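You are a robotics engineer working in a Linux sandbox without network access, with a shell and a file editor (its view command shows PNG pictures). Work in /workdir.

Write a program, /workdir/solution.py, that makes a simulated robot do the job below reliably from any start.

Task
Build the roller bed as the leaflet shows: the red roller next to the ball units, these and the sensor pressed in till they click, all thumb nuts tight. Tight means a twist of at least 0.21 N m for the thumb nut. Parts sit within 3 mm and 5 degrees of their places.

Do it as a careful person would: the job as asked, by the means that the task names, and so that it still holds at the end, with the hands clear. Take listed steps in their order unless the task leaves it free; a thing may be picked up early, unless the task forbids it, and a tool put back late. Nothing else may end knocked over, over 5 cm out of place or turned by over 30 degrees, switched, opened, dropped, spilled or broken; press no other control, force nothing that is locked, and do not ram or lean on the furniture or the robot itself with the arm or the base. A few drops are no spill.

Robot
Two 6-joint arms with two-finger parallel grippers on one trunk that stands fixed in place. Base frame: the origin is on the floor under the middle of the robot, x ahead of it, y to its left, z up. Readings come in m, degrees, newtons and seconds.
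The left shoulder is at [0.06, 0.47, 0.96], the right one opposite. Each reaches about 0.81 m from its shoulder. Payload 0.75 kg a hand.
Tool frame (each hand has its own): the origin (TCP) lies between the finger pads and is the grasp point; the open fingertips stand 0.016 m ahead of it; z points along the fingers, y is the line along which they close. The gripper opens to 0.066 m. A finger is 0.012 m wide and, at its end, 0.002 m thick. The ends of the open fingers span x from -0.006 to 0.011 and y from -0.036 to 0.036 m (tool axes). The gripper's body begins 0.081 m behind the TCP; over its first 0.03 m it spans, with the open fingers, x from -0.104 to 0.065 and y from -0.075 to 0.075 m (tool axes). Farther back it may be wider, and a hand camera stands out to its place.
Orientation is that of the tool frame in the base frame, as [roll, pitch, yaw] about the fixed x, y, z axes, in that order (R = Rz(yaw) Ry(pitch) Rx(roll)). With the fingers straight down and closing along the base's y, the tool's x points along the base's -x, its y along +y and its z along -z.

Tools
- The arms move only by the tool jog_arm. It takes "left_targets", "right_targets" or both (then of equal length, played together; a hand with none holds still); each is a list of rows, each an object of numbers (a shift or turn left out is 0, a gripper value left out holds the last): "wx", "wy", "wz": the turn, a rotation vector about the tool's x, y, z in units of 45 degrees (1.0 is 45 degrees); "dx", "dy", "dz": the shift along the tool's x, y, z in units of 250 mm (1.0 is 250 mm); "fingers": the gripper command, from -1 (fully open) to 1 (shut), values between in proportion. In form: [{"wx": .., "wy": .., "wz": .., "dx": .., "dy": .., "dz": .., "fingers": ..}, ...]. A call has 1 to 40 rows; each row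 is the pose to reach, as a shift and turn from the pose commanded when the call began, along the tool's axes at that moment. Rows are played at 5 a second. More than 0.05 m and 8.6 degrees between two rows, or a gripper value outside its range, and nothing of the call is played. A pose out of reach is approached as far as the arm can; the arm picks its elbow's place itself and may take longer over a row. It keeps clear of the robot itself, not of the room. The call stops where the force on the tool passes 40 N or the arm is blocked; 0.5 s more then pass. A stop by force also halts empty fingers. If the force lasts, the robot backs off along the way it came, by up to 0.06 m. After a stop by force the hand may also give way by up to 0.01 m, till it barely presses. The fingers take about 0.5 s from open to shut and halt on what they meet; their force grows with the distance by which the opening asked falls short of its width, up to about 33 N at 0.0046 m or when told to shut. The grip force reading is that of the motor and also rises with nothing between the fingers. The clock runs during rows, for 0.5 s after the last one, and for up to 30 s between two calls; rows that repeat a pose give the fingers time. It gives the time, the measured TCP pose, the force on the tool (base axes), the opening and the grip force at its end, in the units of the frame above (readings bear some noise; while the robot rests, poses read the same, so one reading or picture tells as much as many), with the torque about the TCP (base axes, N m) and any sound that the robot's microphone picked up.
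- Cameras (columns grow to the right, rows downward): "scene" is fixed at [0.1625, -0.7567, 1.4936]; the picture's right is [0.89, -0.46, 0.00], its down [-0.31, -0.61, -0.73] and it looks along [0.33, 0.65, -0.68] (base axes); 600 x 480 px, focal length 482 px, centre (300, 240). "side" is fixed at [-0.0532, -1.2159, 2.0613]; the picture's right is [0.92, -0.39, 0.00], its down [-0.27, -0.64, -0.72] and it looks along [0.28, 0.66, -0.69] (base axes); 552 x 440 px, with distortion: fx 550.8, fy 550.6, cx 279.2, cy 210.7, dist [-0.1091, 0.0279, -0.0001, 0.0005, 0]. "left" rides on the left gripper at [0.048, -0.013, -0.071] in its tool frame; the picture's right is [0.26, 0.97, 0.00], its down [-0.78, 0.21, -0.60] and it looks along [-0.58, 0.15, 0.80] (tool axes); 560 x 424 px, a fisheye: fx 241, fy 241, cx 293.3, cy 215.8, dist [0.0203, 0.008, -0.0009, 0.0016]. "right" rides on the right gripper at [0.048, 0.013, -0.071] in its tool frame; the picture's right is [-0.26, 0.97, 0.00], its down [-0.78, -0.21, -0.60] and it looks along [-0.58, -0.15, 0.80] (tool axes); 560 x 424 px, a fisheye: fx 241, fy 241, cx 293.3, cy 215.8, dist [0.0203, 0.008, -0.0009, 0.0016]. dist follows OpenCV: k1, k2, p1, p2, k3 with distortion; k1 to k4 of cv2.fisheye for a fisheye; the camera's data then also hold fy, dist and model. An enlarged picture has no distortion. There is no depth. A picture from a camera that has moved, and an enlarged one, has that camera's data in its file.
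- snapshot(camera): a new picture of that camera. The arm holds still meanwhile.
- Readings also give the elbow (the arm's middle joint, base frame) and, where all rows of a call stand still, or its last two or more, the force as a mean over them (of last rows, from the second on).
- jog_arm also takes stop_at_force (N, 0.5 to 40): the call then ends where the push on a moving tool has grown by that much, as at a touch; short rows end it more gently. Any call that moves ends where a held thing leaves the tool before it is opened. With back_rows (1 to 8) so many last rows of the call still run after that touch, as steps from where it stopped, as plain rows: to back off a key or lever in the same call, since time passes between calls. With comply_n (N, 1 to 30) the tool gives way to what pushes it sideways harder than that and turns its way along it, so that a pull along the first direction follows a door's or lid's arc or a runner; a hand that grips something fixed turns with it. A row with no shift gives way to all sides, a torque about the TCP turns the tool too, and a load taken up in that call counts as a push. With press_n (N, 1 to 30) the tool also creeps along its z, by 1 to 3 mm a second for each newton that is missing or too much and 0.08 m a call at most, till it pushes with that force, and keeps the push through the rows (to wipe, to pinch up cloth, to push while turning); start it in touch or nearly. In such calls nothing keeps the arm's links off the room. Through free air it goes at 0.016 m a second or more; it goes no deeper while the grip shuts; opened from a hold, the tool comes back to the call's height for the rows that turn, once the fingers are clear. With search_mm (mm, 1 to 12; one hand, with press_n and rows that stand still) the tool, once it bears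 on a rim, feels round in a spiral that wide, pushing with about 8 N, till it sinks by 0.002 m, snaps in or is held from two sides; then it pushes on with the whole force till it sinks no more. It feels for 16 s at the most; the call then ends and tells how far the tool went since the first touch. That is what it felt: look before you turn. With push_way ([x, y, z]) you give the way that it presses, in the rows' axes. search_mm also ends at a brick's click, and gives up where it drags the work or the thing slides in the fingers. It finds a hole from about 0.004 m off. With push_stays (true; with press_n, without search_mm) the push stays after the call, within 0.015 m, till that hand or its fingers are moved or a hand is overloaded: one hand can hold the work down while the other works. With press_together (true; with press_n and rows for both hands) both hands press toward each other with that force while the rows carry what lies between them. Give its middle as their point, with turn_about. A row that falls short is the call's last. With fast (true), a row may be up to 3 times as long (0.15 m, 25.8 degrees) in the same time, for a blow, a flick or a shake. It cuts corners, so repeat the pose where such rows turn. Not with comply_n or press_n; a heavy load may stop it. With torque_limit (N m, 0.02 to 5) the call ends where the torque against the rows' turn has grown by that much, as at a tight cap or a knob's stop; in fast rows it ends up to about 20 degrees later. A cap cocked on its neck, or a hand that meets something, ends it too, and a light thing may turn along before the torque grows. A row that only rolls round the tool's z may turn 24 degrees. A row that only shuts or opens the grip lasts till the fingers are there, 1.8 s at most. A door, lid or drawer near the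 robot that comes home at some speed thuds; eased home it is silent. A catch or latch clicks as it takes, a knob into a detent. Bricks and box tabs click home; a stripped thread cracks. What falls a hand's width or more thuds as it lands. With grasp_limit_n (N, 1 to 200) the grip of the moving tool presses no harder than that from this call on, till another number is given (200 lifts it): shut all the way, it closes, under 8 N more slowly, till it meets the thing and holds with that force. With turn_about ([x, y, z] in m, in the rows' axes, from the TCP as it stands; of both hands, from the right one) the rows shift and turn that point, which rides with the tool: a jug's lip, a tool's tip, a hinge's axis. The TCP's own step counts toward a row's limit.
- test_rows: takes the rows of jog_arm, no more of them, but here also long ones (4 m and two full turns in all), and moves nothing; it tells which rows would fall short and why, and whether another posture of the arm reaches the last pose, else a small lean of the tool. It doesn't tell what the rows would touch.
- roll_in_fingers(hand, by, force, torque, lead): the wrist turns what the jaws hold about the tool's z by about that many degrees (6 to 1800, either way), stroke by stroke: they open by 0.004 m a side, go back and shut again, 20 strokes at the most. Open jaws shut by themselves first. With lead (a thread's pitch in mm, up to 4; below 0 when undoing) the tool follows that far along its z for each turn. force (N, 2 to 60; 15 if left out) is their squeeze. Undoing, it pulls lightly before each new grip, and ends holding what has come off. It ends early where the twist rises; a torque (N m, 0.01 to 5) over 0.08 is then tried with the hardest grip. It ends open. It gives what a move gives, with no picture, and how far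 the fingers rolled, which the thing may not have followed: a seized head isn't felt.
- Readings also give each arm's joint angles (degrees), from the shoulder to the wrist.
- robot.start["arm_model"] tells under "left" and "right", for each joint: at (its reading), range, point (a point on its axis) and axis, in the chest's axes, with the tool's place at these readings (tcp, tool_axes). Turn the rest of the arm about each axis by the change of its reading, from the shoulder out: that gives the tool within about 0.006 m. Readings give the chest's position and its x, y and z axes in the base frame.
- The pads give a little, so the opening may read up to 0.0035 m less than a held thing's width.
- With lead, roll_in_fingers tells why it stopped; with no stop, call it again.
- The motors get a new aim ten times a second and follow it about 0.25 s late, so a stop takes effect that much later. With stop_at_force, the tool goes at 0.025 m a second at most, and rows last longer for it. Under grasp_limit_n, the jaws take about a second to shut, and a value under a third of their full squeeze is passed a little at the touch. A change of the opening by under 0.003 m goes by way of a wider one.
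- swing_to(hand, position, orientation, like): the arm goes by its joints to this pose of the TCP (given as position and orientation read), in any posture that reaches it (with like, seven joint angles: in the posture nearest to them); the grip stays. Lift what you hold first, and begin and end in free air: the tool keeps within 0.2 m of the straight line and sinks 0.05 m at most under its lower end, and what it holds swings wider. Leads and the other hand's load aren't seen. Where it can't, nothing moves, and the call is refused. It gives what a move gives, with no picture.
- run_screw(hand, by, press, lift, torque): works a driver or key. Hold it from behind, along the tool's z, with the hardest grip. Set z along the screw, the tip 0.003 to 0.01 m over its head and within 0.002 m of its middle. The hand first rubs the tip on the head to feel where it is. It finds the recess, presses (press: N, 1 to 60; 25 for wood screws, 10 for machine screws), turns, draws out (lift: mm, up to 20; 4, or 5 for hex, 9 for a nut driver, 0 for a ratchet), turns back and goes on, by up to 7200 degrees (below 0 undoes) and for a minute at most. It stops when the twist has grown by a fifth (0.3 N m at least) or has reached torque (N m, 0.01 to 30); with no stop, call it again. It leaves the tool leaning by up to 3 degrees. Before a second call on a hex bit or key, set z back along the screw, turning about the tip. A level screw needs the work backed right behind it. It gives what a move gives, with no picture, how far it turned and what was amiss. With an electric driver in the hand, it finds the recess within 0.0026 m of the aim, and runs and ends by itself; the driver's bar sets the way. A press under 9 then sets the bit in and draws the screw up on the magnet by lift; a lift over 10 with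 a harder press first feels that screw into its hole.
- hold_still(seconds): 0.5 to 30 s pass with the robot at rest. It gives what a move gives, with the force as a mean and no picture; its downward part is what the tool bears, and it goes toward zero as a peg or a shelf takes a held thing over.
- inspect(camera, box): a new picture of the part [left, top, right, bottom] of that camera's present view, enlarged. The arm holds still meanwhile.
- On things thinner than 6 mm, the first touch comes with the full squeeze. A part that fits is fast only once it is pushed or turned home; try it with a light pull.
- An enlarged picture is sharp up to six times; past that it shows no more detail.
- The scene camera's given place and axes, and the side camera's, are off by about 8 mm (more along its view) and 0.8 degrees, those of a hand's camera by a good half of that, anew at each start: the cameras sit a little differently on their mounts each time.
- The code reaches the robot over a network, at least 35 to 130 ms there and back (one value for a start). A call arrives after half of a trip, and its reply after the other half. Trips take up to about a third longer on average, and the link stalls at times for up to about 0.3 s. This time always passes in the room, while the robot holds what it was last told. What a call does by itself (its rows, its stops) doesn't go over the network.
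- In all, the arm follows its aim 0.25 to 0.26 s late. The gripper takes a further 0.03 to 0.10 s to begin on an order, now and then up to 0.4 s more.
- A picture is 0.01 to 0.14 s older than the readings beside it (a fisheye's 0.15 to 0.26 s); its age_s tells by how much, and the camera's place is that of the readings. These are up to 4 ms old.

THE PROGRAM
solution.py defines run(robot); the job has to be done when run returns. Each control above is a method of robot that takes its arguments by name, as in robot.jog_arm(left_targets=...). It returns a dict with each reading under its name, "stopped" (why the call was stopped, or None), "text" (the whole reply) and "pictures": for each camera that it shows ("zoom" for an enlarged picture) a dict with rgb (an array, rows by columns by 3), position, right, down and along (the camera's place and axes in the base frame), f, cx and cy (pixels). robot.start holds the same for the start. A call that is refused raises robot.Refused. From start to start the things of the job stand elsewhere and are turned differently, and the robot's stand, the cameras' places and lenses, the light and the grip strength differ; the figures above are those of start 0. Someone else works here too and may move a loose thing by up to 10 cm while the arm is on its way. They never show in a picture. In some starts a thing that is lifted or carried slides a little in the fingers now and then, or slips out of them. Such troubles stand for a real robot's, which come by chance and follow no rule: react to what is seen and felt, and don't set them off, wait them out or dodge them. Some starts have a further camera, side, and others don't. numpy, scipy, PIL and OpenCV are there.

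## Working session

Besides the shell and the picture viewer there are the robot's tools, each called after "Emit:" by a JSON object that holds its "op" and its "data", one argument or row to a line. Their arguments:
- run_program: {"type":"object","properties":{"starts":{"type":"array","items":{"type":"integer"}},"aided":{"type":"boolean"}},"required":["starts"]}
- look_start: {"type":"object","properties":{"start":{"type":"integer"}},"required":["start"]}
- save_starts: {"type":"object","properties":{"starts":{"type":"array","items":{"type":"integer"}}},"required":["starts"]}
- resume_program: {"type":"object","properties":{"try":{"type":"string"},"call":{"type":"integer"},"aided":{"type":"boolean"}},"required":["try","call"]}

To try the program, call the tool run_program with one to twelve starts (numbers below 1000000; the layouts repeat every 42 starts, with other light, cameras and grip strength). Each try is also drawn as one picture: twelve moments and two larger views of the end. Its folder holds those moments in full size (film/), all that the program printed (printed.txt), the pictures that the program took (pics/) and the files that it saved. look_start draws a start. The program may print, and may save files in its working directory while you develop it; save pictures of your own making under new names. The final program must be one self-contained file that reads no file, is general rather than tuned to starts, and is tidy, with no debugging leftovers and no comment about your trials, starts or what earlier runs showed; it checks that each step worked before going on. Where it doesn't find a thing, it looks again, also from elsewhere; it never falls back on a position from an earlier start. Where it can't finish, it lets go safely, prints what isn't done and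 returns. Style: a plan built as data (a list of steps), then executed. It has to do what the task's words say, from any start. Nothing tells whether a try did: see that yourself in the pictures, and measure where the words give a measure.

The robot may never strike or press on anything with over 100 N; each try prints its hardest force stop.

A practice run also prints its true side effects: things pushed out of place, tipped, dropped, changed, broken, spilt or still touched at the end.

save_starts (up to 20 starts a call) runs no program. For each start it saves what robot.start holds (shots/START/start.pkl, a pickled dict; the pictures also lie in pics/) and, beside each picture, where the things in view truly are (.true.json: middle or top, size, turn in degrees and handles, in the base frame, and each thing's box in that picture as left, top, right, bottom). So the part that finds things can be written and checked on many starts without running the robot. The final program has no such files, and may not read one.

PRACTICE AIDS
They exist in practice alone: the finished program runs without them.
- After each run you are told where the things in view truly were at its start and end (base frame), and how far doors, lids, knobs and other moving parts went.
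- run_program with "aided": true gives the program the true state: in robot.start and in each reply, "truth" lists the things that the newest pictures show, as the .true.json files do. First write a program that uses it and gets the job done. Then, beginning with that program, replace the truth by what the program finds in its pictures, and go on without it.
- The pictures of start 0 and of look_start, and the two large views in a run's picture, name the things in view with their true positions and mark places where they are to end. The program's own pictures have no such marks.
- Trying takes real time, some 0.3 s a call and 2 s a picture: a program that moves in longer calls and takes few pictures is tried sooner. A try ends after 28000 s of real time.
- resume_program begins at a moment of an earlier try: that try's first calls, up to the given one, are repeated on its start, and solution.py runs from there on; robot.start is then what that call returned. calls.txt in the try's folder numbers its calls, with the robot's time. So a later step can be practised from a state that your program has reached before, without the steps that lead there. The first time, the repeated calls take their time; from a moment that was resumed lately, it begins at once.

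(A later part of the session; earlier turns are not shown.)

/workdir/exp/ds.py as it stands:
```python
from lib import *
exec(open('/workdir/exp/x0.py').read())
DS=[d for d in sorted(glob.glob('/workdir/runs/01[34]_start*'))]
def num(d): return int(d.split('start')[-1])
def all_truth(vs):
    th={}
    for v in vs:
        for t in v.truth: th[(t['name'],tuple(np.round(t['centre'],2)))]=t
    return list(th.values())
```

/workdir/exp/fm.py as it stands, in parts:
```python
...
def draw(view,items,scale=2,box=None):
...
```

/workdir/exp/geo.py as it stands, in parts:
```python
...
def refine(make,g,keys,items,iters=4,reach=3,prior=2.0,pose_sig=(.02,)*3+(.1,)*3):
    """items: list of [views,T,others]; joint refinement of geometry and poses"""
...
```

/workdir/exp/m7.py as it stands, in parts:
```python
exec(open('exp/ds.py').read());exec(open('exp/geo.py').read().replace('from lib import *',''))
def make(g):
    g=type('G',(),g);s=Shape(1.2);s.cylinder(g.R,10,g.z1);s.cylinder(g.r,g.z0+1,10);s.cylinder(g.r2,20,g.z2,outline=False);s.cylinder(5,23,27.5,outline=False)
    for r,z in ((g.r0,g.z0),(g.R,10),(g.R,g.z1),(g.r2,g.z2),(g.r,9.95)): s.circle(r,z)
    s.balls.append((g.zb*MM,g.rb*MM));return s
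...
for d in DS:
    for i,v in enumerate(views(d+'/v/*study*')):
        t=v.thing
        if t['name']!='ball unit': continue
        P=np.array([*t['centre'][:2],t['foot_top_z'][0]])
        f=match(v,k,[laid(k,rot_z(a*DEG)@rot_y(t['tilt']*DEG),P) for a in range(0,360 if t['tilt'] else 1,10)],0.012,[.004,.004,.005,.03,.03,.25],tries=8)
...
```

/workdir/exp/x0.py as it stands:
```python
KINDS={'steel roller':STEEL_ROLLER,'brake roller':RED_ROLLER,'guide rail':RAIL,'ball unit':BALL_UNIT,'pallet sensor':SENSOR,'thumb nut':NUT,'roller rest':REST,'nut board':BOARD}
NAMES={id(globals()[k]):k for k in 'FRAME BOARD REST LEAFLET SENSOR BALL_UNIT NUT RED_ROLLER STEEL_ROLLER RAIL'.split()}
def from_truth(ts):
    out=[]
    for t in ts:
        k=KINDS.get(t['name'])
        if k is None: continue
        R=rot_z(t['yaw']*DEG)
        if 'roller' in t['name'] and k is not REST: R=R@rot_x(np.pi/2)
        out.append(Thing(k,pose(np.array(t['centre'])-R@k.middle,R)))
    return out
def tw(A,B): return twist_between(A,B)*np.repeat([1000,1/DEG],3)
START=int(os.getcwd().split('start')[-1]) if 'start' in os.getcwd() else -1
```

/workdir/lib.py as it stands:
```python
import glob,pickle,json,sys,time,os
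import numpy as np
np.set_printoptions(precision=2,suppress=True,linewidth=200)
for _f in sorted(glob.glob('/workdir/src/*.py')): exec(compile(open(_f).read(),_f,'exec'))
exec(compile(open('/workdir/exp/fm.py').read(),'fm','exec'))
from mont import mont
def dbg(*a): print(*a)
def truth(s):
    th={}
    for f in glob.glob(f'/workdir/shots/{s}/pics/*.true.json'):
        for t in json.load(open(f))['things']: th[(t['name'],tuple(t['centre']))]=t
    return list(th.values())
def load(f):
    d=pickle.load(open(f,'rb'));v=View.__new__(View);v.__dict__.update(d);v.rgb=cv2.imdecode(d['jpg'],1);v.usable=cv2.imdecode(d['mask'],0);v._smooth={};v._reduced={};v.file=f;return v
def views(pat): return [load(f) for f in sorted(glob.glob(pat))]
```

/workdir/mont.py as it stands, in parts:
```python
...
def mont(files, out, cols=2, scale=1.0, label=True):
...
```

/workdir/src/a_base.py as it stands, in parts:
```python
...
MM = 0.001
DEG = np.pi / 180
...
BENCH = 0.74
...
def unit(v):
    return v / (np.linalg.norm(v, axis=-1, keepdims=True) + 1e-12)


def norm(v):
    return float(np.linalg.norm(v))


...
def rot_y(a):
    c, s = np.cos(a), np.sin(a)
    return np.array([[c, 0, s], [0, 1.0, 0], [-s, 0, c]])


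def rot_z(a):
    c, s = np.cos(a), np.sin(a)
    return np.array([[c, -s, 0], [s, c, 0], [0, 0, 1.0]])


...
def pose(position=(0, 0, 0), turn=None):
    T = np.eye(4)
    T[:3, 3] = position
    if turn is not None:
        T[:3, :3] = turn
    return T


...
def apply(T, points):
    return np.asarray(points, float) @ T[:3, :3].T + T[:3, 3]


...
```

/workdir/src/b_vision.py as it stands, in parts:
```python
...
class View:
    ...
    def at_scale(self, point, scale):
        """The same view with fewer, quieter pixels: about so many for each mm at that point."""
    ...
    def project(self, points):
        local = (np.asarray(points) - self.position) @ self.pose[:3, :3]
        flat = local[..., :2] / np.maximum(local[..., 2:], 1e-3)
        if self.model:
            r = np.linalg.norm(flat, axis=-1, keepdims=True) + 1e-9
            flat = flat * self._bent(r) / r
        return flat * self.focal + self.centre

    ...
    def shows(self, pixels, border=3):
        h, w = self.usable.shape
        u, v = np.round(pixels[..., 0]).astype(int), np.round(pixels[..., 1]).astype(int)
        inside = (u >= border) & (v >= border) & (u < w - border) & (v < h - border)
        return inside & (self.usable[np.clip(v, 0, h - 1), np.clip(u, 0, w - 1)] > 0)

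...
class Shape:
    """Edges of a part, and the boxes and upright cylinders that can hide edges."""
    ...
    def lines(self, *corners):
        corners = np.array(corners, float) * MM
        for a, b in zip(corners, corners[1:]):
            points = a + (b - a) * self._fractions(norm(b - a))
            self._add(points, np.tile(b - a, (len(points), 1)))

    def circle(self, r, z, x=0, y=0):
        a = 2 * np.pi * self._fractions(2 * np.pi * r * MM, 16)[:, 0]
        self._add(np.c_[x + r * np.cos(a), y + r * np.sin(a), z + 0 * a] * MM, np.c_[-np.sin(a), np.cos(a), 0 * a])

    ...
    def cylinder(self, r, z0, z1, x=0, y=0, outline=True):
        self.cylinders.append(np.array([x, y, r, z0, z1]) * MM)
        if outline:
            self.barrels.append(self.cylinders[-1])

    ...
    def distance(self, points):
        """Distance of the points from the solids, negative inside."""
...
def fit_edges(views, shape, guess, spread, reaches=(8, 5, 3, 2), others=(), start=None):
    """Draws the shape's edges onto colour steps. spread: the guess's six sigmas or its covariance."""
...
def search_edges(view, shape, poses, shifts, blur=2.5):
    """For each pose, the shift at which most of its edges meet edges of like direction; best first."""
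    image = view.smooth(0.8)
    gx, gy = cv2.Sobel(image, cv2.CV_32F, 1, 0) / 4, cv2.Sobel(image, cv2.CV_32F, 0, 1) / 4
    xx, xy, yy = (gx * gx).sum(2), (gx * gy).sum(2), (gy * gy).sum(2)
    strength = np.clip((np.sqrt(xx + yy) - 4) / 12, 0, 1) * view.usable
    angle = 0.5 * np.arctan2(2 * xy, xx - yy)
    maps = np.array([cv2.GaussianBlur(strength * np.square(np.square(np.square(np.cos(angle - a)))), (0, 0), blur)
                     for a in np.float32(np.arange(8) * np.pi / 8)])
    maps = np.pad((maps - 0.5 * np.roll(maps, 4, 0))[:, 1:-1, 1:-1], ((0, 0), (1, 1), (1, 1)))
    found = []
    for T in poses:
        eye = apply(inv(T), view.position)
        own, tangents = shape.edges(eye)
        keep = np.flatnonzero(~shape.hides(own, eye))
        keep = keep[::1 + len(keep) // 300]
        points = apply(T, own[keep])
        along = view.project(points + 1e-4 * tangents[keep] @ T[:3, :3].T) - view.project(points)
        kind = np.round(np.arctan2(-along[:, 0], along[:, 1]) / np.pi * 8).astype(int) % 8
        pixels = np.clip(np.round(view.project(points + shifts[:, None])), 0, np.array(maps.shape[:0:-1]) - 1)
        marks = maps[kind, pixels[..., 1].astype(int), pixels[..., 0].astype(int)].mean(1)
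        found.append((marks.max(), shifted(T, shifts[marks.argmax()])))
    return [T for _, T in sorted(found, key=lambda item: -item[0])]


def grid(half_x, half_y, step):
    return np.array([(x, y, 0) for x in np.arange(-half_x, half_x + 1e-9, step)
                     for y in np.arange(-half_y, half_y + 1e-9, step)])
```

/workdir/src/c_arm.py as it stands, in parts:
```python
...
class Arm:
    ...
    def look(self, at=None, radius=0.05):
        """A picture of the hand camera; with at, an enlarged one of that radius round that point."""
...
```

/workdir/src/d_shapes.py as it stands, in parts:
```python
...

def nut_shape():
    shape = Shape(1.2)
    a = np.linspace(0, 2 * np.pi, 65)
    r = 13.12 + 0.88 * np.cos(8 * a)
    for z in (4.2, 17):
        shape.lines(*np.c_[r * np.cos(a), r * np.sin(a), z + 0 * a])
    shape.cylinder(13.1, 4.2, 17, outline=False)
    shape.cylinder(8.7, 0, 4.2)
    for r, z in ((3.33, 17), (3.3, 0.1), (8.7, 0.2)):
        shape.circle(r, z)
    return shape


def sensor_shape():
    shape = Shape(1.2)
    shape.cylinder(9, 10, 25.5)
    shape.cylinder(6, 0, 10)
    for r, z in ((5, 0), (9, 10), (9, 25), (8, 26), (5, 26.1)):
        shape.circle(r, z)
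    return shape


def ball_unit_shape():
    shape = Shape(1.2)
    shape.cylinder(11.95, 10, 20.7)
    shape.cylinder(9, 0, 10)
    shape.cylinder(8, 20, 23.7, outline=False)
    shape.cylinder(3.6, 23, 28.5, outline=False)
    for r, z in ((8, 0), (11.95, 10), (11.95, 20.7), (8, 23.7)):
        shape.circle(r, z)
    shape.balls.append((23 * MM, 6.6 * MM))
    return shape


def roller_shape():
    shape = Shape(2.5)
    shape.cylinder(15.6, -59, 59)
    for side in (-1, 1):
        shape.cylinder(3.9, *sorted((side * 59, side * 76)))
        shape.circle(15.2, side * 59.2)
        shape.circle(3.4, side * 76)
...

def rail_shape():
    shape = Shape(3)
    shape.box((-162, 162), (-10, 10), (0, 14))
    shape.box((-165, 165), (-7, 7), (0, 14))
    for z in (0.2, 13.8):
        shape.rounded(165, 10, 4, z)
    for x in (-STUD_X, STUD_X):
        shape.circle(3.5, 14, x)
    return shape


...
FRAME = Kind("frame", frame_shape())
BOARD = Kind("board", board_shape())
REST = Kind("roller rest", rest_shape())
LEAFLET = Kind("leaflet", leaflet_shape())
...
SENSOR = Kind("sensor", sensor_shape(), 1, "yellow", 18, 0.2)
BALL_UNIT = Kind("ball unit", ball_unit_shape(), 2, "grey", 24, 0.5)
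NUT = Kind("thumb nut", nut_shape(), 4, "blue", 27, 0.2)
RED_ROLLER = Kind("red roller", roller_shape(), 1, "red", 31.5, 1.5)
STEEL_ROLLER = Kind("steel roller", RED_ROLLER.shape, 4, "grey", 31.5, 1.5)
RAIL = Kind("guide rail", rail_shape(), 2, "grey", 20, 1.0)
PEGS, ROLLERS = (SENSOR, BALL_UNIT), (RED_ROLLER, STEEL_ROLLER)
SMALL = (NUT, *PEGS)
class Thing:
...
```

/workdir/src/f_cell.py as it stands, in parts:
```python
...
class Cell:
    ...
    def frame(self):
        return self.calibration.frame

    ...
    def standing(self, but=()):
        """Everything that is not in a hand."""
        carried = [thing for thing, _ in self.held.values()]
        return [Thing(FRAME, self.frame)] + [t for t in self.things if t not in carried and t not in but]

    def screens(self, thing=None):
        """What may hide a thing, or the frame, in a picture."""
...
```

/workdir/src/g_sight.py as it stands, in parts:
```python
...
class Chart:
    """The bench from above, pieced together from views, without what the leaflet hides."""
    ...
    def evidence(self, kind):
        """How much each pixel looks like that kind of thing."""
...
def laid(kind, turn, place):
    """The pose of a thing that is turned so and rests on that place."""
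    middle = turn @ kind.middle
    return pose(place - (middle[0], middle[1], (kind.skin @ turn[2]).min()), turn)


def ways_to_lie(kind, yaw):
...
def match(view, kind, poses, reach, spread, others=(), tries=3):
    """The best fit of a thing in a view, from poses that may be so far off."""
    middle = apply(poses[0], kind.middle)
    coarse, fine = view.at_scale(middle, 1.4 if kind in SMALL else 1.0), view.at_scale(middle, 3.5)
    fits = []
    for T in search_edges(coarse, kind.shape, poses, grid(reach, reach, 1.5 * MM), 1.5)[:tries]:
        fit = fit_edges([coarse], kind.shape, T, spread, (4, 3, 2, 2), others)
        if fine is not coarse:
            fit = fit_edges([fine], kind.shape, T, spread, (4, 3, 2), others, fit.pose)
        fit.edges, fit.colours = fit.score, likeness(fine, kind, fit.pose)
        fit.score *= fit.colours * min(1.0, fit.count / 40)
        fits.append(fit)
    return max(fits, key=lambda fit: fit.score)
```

View /workdir/tmp/t.png

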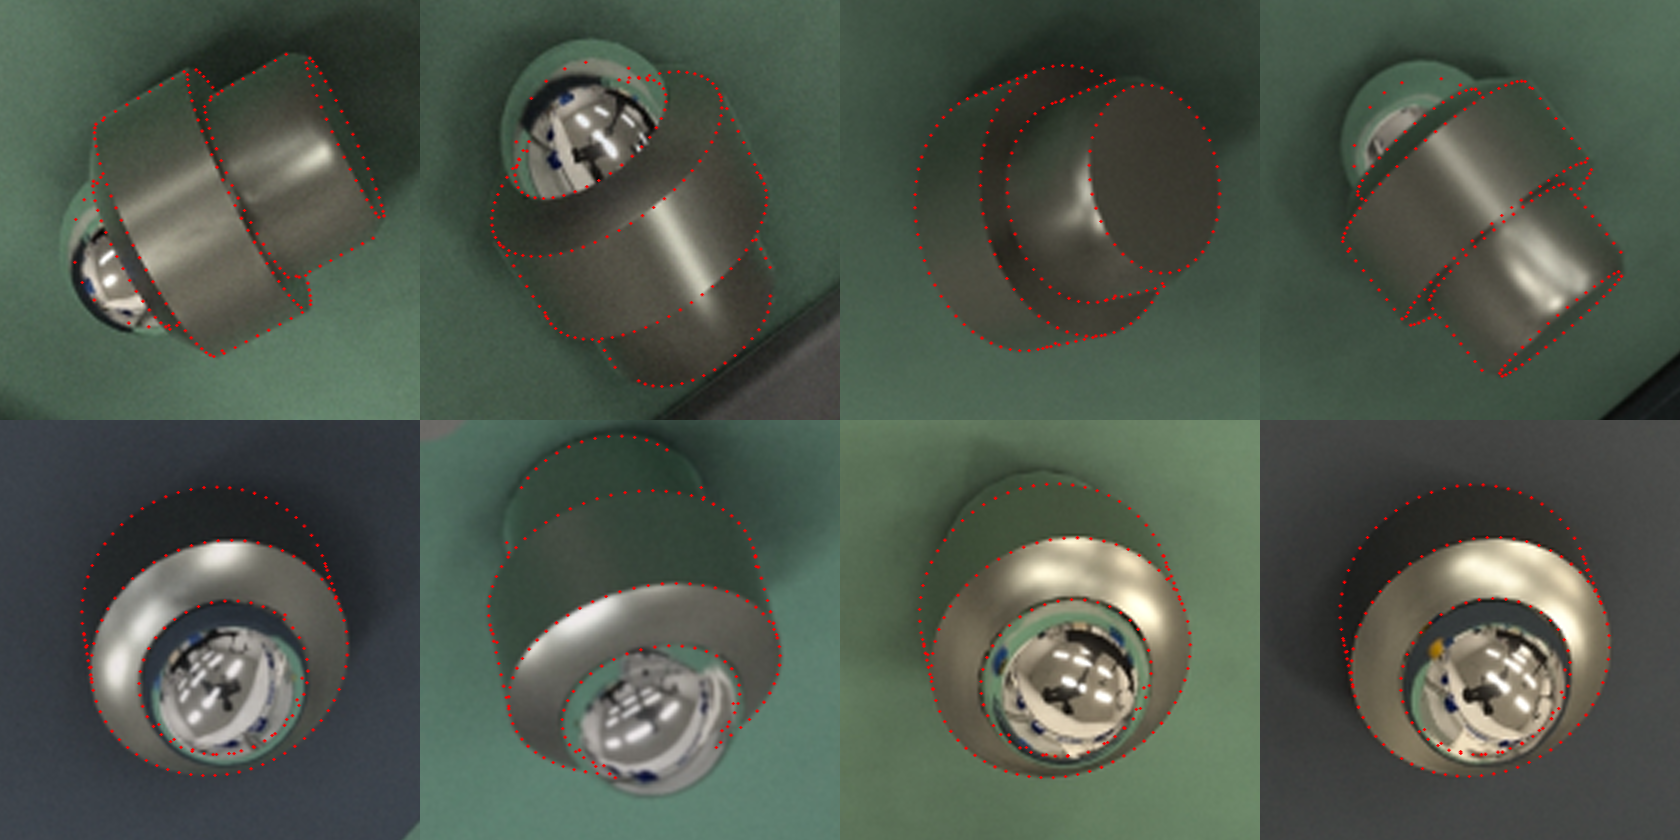

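```bash
cd /workdir && cat > exp/m8.py <<'E'
exec(open('exp/ds.py').read());exec(open('exp/geo.py').read().replace('from lib import *',''))
def ball(g):
    g=type('G',(),g);s=Shape(1.2);s.cylinder(g.R,10,g.z1);s.cylinder(g.r,g.z0+1,10);s.cylinder(g.r2,20,g.z2,outline=False);s.cylinder(5.4,22,28,outline=False)
    for r,z in ((g.r0,g.z0),(g.R,10),(g.R,g.z1),(g.r2,g.z2),(g.r,9.95)): s.circle(r,z)
    s.balls.append((g.zb*MM,g.rb*MM));return s
def sensor(g):
    g=type('G',(),g);s=Shape(1.2);s.cylinder(g.R,10,g.z1);s.cylinder(g.r,g.z0+1,10);s.cylinder(g.r2,g.z1,g.z2,outline=False)
    for r,z in ((g.r0,g.z0),(g.R,10),(g.R,g.z1),(g.r2,g.z2),(g.r,9.95),(g.r3,g.z3)): s.circle(r,z)
    return s
def nut(g):
    g=type('G',(),g);s=Shape(1.2);a=np.linspace(0,2*np.pi,65);r=g.R-g.w+g.w*np.cos(8*a)
    for z in (g.z1,17): s.lines(*np.c_[r*np.cos(a),r*np.sin(a),z+0*a])
    s.cylinder(13.1,g.z1,17,outline=False);s.cylinder(g.r,g.z0,g.z1)
    for r,z in ((g.h,17),(g.h0,g.z0),(g.r,g.zc),(g.r,g.z1-.05)): s.circle(r,z)
    return s
def roller(g):
    g=type('G',(),g);s=Shape(2.5);s.cylinder(g.R,-g.h,g.h)
    for side in(-1,1):
        s.cylinder(g.r,*sorted((side*g.h,side*g.L)));s.circle(g.r1,side*g.h);s.circle(g.r2,side*g.L);s.circle(g.rc,side*g.hc)
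    return s
ims=[]
for k,make,g,fix in((BALL_UNIT,ball,dict(R=12,z1=19.9,r=9,z0=0.1,r0=8,r2=7.8,z2=22.6,zb=22.6,rb=7.7),'R'),(SENSOR,sensor,dict(R=9,z1=25.1,r=6,z0=0.1,r0=5,r2=8,z2=26,r3=5,z3=26.1),'R'),(NUT,nut,dict(R=14,w=.88,z1=4.2,r=8.7,z0=0.1,zc=.3,h=3.33,h0=3.3),'R'),(STEEL_ROLLER,roller,dict(R=15.9,h=59.3,r=3.9,L=76,r1=15.5,r2=3.4,rc=11,hc=60),'L')):
    k.shape=make(g);items=[]
    for d in DS:
        for i,v in enumerate(views(d+'/v/*study*')):
            t=v.thing
            if KINDS[t['name']] is not k: continue
            P=np.array([*t['centre'][:2],t['foot_top_z'][0]])
            if k in SMALL and not t['tilt'] and i%3: continue
            R=[rot_z(a*DEG)@rot_y(t['tilt']*DEG)@rot_z(p*DEG) for a in range(0,360 if t['tilt']%180 else 1,10) for p in((0,15,30) if k is NUT else (0,))] if k in SMALL else ways_to_lie(k,(t['yaw']+90)*DEG)
            f=match(v,k,[laid(k,r,P) for r in R],0.012,[.004,.004,.005,.03,.03,.25],tries=4)
            items+=[[[v.at_scale(P,3.5)],f.pose,()] for _ in range(3 if t['tilt']>30 else 1)]
    g=refine(make,g,[x for x in g if x!=fix],items,3,3,pose_sig=(.01,)*3+(.01,.01,.1));S=make(g)
    items.sort(key=lambda it:it[1][2,2])
    for vs,T,_ in (items[0],items[len(items)//3],items[-1]):
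        c=vs[0].project(apply(T,k.middle));h=70 if k in SMALL else 220;ims.append(cv2.resize(draw(vs[0],[(S,T)],210/h,np.r_[c-h,c+h].clip(0)),(330,330)))
mont(ims,'tmp/t.png',6)
E
./py exp/m8.py
```

```text
0 score 0.744 max step 0.19
1 score 0.749 max step 0.05
2 score 0.750 max step 0.04
z1=19.84(0.03) r=9.00(0.03) z0=-0.05(0.04) r0=7.99(0.03) r2=7.84(0.01) z2=22.58(0.04) zb=22.33(0.07) rb=7.70(0.03)
0 score 0.858 max step 0.14
1 score 0.859 max step 0.09
2 score 0.861 max step 0.07
z1=25.28(0.04) r=5.93(0.02) z0=-0.09(0.03) r0=5.05(0.04) r2=8.11(0.02) z2=26.13(0.04) r3=4.93(0.03) z3=26.39(0.06)
0 score 0.912 max step 0.09
1 score 0.910 max step 0.03
2 score 0.913 max step 0.02
w=0.87(0.01) z1=4.25(0.02) r=8.60(0.01) z0=-0.04(0.03) zc=0.41(0.02) h=3.28(0.01) h0=3.31(0.01)
0 score 0.673 max step 0.41
1 score 0.690 max step 0.34
2 score 0.721 max step 0.43
R=15.97(0.02) h=59.79(0.03) r=3.75(0.02) r1=14.65(0.05) r2=2.75(0.07) rc=11.91(0.08) hc=60.52(0.03)
```

View /workdir/tmp/t.png

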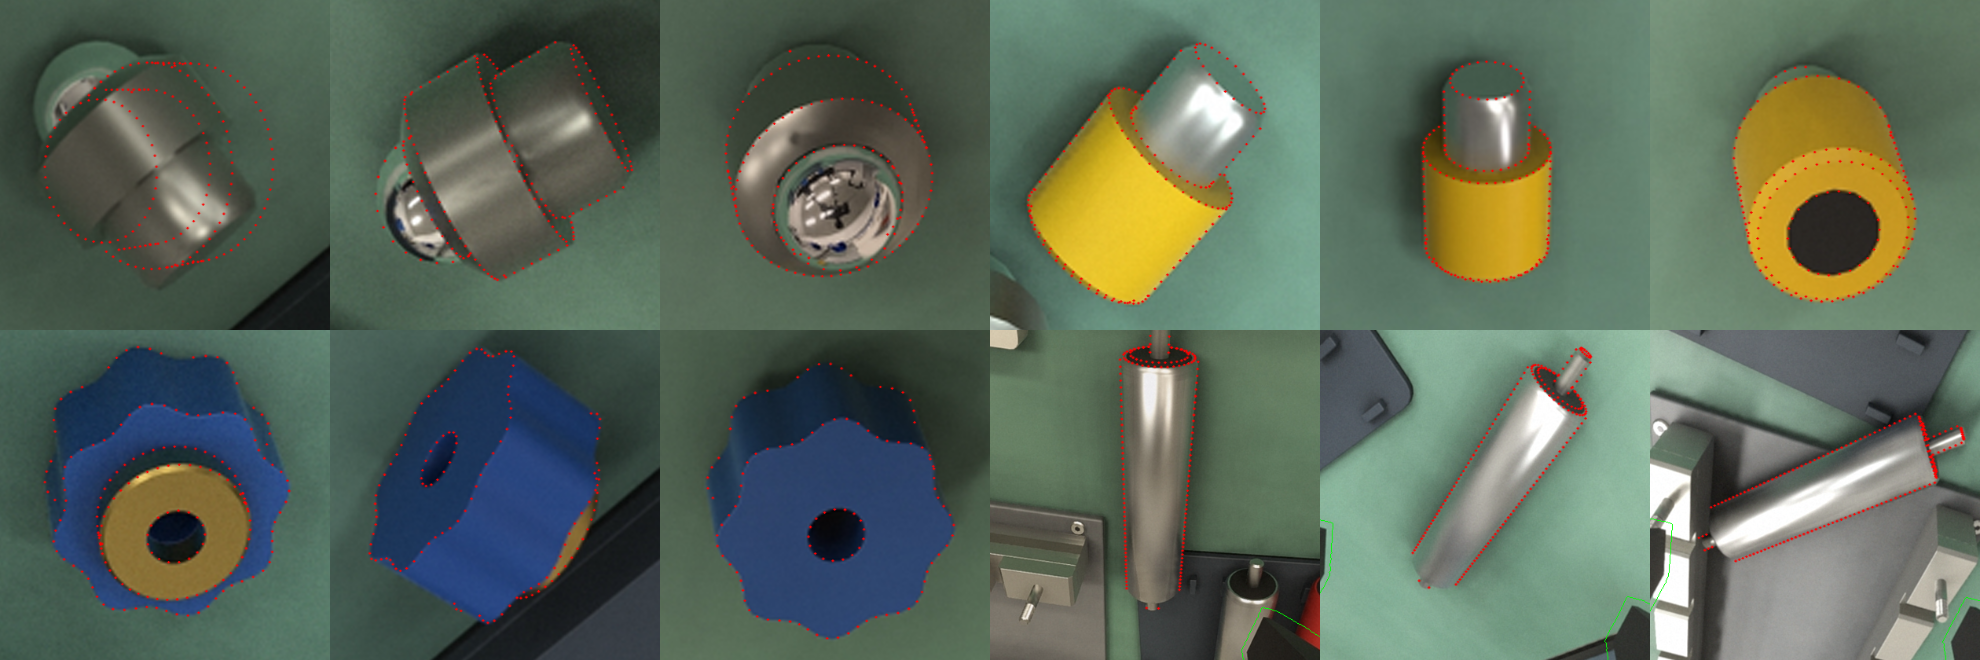

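```bash
cd /workdir && ./py - <<'E'
p='src/d_shapes.py';s=open(p).read()
a=s.index('def nut_shape');b=s.index('def rail_shape')
s=s[:a]+'''def nut_shape():
    shape = Shape(1.2)
    a = np.linspace(0, 2 * np.pi, 65)
    r = 13.13 + 0.87 * np.cos(8 * a)
    for z in (4.25, 17):
        shape.lines(*np.c_[r * np.cos(a), r * np.sin(a), z + 0 * a])
    shape.cylinder(13.1, 4.25, 17, outline=False)
    shape.cylinder(8.6, 0, 4.25)
    for r, z in ((3.3, 17), (3.3, 0), (8.6, 0.4), (8.6, 4.2)):
        shape.circle(r, z)
    return shape


def sensor_shape():
    shape = Shape(1.2)
    shape.cylinder(9, 10, 25.3)
    shape.cylinder(6, 0, 10)
    for r, z in ((5, 0), (6, 9.95), (9, 10), (9, 25.3), (8.1, 26.1), (4.95, 26.4)):
        shape.circle(r, z)
    return shape


def ball_unit_shape():
    shape = Shape(1.2)
    shape.cylinder(12, 10, 19.85)
    shape.cylinder(9, 1, 10)
    for r, z0, z1 in ((8, 0, 1), (7.85, 19.85, 22.6), (5, 22.6, 28.6)):
        shape.cylinder(r, z0, z1, outline=False)
    for r, z in ((8, 0), (9, 9.95), (12, 10), (12, 19.85), (7.85, 22.6)):
        shape.circle(r, z)
    shape.balls.append((22.3 * MM, 7.7 * MM))
    return shape


def roller_shape():
    shape = Shape(2.5)
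    shape.cylinder(16, -59.2, 59.2)
    for side in (-1, 1):
        shape.cylinder(3.8, *sorted((side * 59.2, side * 75.3)))
        for r, z in ((16, 59.2), (14.4, 60.2), (3.8, 60.6), (3, 76)):
            shape.circle(r, side * z)
    return shape


'''+s[b:]
open(p,'w').write(s)
p='src/b_vision.py';s=open(p).read()
s=s.replace('''    strength = np.clip((np.sqrt(xx + yy) - 4) / 12, 0, 1) * view.usable
''','''    strength = np.log(np.sqrt(xx + yy) + 4)
    strength = np.clip((strength - cv2.GaussianBlur(strength, (0, 0), 2) - 0.08) / 0.25, 0, 1) * view.usable
''')
open(p,'w').write(s)
p='src/g_sight.py';s=open(p).read()
s=s.replace("1.4 if kind in SMALL else 1.0","2.0 if kind in SMALL else 1.0").replace("1.5 * MM), 1.5)","1.5 * MM), 2)")
open(p,'w').write(s)
E
sed -i 's/0.009,/0.012,/' exp/m4.py; time ./py exp/m4.py
```

```text
88 9 ball unit true 0 tilt 10 dev 10 e 0.64 c 1.00 n 166 [ 0.63  0.12 -8.31] 0.4s
136 9 ball unit true 90 tilt 60 dev 54 e 0.36 c 1.00 n 166 [-2.37 -9.64  1.67] 0.4s
140 6 thumb nut true 37 tilt 29 dev 0 e 0.92 c 0.87 n 98 [ 4.4   3.82 -0.33] 0.5s
140 7 thumb nut true 37 tilt 37 dev 9 e 0.97 c 0.94 n 106 [ 5.77  4.19 -0.76] 0.5s
128 {'ball unit': array([0.36, 0.76, 0.83, 0.92]), 'thumb nut': array([0.61, 0.78, 0.85, 0.92]), 'sensor': array([0.66, 0.69, 0.72, 0.81])}
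real	1m3.831s
user	1m3.319s
sys	0m0.989s
```

```bash
cd /workdir && cat >> src/g_sight.py <<'E'
def spread_of(shift, height, tilt, yaw=None):
    return np.r_[shift * MM, shift * MM, height * MM, np.array([tilt, tilt, yaw or tilt]) * DEG]


class Lookout(Cell):
    """Keeps track of where the loose things are."""

    def ground(self, point, but=()):
        """The place under a point where something would come to lie."""
        column = np.array([(point[0], point[1], BENCH + z * MM) for z in range(62)])
        filled = np.arange(62) == 0
        for thing in self.standing(but):
            if not thing.kind.width or thing.built_in:
                filled |= thing.distance(column, MM) < 0.6 * MM
        return column[np.flatnonzero(filled).max()]

    def best_views(self, views, point, radius):
        ring = point + radius * np.array([(np.cos(a), np.sin(a), 0) for a in np.arange(12) * np.pi / 6])
        views = [view for view in views if view.shows(view.project(point))]
        return sorted(views, key=lambda view: -view.shows(view.project(ring)).mean() - unit(view.position - point)[2])

    def take_stock(self, views):
        """Finds anew what lies where these views look."""
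        chart = Chart(views, self.frame, self.leaflet)
        stale = [t for t in self.standing() if t.kind in STOCK and not t.built_in]
        self.things = [t for t in self.things if t not in stale]
        for kind in STOCK:
            wanted = kind.count - sum(t.kind is kind for t in self.things)
            found = []
            guesses = [g for g in chart.guesses(kind) if not self.taken(kind, g[0])][:(wanted + 4) * (wanted > 0)]
            for point, yaw, mark in guesses:
                poses = [laid(kind, turn, self.ground(point)) for turn in ways_to_lie(kind, yaw)]
                spread = spread_of(4, 4, 12) if kind in SMALL else spread_of(6, 4, 4 if kind in ROLLERS else 0.5, 3)
                fits = [match(view, kind, poses, 0.009, spread, self.screens(Thing(kind, poses[0])))
                        for view in self.best_views(views, point, kind.radius)[:2]]
                for fit in fits: fit.mark = mark
                found += sorted(fits, key=lambda fit: fit.score)[-1:]
            for fit in sorted(found, key=lambda fit: -fit.score):
                taken = self.taken(kind, apply(fit.pose, kind.middle))
                dbg("stock", kind, fit, taken)
                if wanted and fit.score > 0.4 and not taken:
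                    self.things.append(Thing(kind, fit.pose))
                    wanted -= 1

    def taken(self, kind, point):
        """Whether something known lies there, so that no such thing can."""
        column = np.array([(point[0], point[1], BENCH + z * MM) for z in range(8, 40, 6)])
        rivals = [t for t in self.standing() if t.kind in (FRAME, LEAFLET) or bool(t.kind.width) == bool(kind.width)]
        return any(t.distance(column).min() < 3 * MM for t in rivals)


STOCK = (RAIL, RED_ROLLER, STEEL_ROLLER, BOARD, REST, NUT, SENSOR, BALL_UNIT)
E
cat > exp/m9.py <<'E'
exec(open('exp/ds.py').read());import lib
def cell(d):
    c=Lookout.__new__(Lookout);c.held={};vs=views(d+'/v/*tile*');c.calibration=type('C',(),dict(frame=vs[0].frame));v=views(d+'/v/*leaf*')[0];g=v.frame[:3,3]+(0.17,0,0)
    f=max((fit_edges([v],LEAFLET.shape,T,[.02,.02,.003,.01,.01,.1],(8,6,4,3,2)) for T in search_edges(v,LEAFLET.shape,[pose(g,rot_z(a*DEG)) for a in range(-28,29,4)],grid(0.1,0.2,0.008))[:3]),key=lambda f:f.score)
    assert f.score>.7;c.leaflet=Thing(LEAFLET,f.pose);c.things=[c.leaflet];return c,vs
if __name__=='__main__':
  R={}
  for d in DS[int(sys.argv[1])::2]:
    c,vs=cell(d);tr=from_truth(all_truth(vs));t0=time.time()
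    def note(_,kind,fit,taken):
        e=min([norm(t.middle-apply(fit.pose,kind.middle)) for t in tr if t.kind is kind]+[1])
        if not taken: R.setdefault((kind.name,e<0.013),[]).append((round(fit.score,2),round(float(fit.mark),2),num(d),round(e*1000)))
    lib.dbg=note;c.take_stock(vs)
    miss=[(t.kind.name,np.round(t.middle,3)) for t in tr if min([norm(t.middle-u.middle) for u in c.things if u.kind is t.kind]+[1])>0.013]
    print(num(d),'%.0fs'%(time.time()-t0),len(c.things),miss)
  pickle.dump(R,open('tmp/R%s.pkl'%sys.argv[1],'wb'))
E
cat > exp/m9s.py <<'E'
import pickle;A=pickle.load(open('tmp/R0.pkl','rb'));B=pickle.load(open('tmp/R1.pkl','rb'))
for k in sorted({*A,*B}): l=sorted(A.get(k,[])+B.get(k,[]),reverse=not k[1]);print(k,len(l),str(l[:4]).replace('np.float64',''),'marks',min(x[1] for x in l),max(x[1] for x in l))
E
(./py exp/m9.py 0 & ./py exp/m9.py 1; wait); ./py exp/m9s.py
```

```text
86 20s 16 [('ball unit', array([ 0.51, -0.37,  0.76])), ('ball unit', array([ 0.38, -0.49,  0.76])), ('thumb nut', array([ 0.39, -0.55,  0.75]))]
88 22s 17 [('steel roller', array([0.51, 0.32, 0.76])), ('ball unit', array([ 0.53, -0.41,  0.76]))]
91 24s 16 [('steel roller', array([0.43, 0.1 , 0.76])), ('ball unit', array([ 0.41, -0.43,  0.76]))]
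93 24s 17 [('steel roller', array([0.45, 0.12, 0.76])), ('ball unit', array([ 0.62, -0.47,  0.76]))]
138 22s 16 [('steel roller', array([0.45, 0.33, 0.76])), ('steel roller', array([0.47, 0.14, 0.76]))]
140 24s 17 [('steel roller', array([0.6 , 0.43, 0.76])), ('ball unit', array([ 0.67, -0.27,  0.76]))]
145 21s 16 [('steel roller', array([0.47, 0.08, 0.76])), ('ball unit', array([ 0.5 , -0.33,  0.76]))]
85 22s 17 [('steel roller', array([0.58, 0.24, 0.76])), ('steel roller', array([0.57, 0.19, 0.76])), ('ball unit', array([ 0.73, -0.21,  0.76])), ('ball unit', array([ 0.54, -0.43,  0.76]))]
87 22s 17 [('steel roller', array([0.46, 0.5 , 0.76])), ('ball unit', array([ 0.52, -0.19,  0.76]))]
90 28s 17 [('ball unit', array([ 0.59, -0.22,  0.76])), ('ball unit', array([ 0.6 , -0.34,  0.76]))]
92 27s 17 [('ball unit', array([ 0.62, -0.25,  0.76])), ('ball unit', array([ 0.54, -0.36,  0.76]))]
136 20s 17 [('steel roller', array([0.57, 0.47, 0.76])), ('ball unit', array([ 0.61, -0.29,  0.75])), ('ball unit', array([ 0.64, -0.49,  0.76])), ('sensor', array([ 0.63, -0.43,  0.76]))]
139 18s 17 [('ball unit', array([ 0.46, -0.22,  0.76])), ('ball unit', array([ 0.54, -0.46,  0.76])), ('sensor', array([ 0.58, -0.41,  0.76]))]
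143 24s 17 [('steel roller', array([0.44, 0.29, 0.76]))]
('ball unit', False) 67 [(0.85, 0.85, 86, 54), (0.75, 0.65, 136, 398), (0.68, 0.6, 87, 297), (0.68, 0.53, 90, 172)] marks 0.48 0.85
('ball unit', True) 12 [(0.46, 0.56, 136, 8), (0.66, 0.67, 85, 4), (0.82, 0.62, 88, 1), (0.83, 0.53, 143, 9)] marks 0.53 0.83
('board', False) 35 [(0.94, 0.64, 92, 694), (0.65, 0.64, 136, 684), (0.6, 0.64, 88, 723), (0.56, 0.64, 138, 655)] marks 0.43 0.69
('board', True) 14 [(0.83, 0.92, 87, 5), (0.85, 0.95, 90, 2), (0.86, 0.92, 86, 5), (0.87, 0.98, 139, 10)] marks 0.91 0.98
('guide rail', False) 30 [(0.95, 0.62, 87, 306), (0.94, 0.61, 87, 343), (0.94, 0.6, 87, 313), (0.82, 0.7, 90, 228)] marks 0.33 0.92
('guide rail', True) 28 [(0.83, 0.96, 86, 5), (0.93, 0.97, 138, 10), (0.99, 0.94, 139, 8), (0.99, 0.96, 92, 3)] marks 0.9 0.99
('red roller', False) 39 [((0.2), 0.2, 92, 47), ((0.2), 0.2, 92, 47), ((0.18), 0.17, 143, 67), ((0.16), 0.19, 140, 59)] marks 0.17 0.2
('red roller', True) 14 [((0.73), 0.95, 90, 5), ((0.75), 0.94, 85, 6), ((0.75), 0.96, 88, 3), ((0.79), 0.98, 87, 4)] marks 0.92 0.98
('roller rest', False) 19 [(0.73, 0.39, 138, 78), (0.72, 0.41, 85, 89), (0.66, 0.4, 91, 77), (0.62, 0.55, 85, 38)] marks 0.33 0.55
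('roller rest', True) 16 [(0.83, 0.75, 145, 3), (0.88, 0.67, 85, 2), (0.9, 0.8, 87, 5), (0.92, 0.7, 139, 8)] marks 0.66 0.8
('sensor', False) 2 [((0.69), 0.56, 136, 15), ((0.67), 0.47, 139, 17)] marks 0.47 0.56
('sensor', True) 12 [((0.57), 0.35, 93, 6), ((0.57), 0.55, 88, 5), ((0.64), 0.32, 145, 7), ((0.67), 0.51, 85, 3)] marks 0.32 0.64
('steel roller', False) 28 [(0.76, 0.51, 136, 219), (0.73, 0.77, 88, 474), (0.72, 0.64, 85, 220), (0.69, 0.73, 85, 253)] marks 0.3 0.8
('steel roller', True) 47 [(0.58, 0.58, 88, 2), (0.6, 0.61, 91, 2), (0.6, 0.75, 90, 6), (0.6, 0.79, 140, 4)] marks 0.57 0.87
('thumb nut', True) 55 [((0.58), 0.59, 85, 5), ((0.59), 0.86, 139, 12), ((0.76), 0.17, 93, 2), ((0.76), 0.57, 90, 2)] marks 0.17 0.97
```

```bash
cd /workdir && cat > exp/m10.py <<'E'
__name__='x';exec(open('exp/m9.py').read())
ims=[]
for s in map(int,sys.argv[1:]):
    c,vs=cell([d for d in DS if num(d)==s][0]);ch=Chart(vs,c.frame,c.leaflet)
    ims.append(ch.rgb)
    for k in (STEEL_ROLLER,BALL_UNIT):
        im=cv2.cvtColor(np.clip(ch.evidence(k)*200,0,255).astype(np.uint8),cv2.COLOR_GRAY2RGB);ims.append(im)
mont([np.ascontiguousarray(i.transpose(1,0,2)[::-1,::-1]) for i in ims],'tmp/t.png',3)
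E
./py exp/m10.py 85 136 91 92
```

```text
(no output)
```

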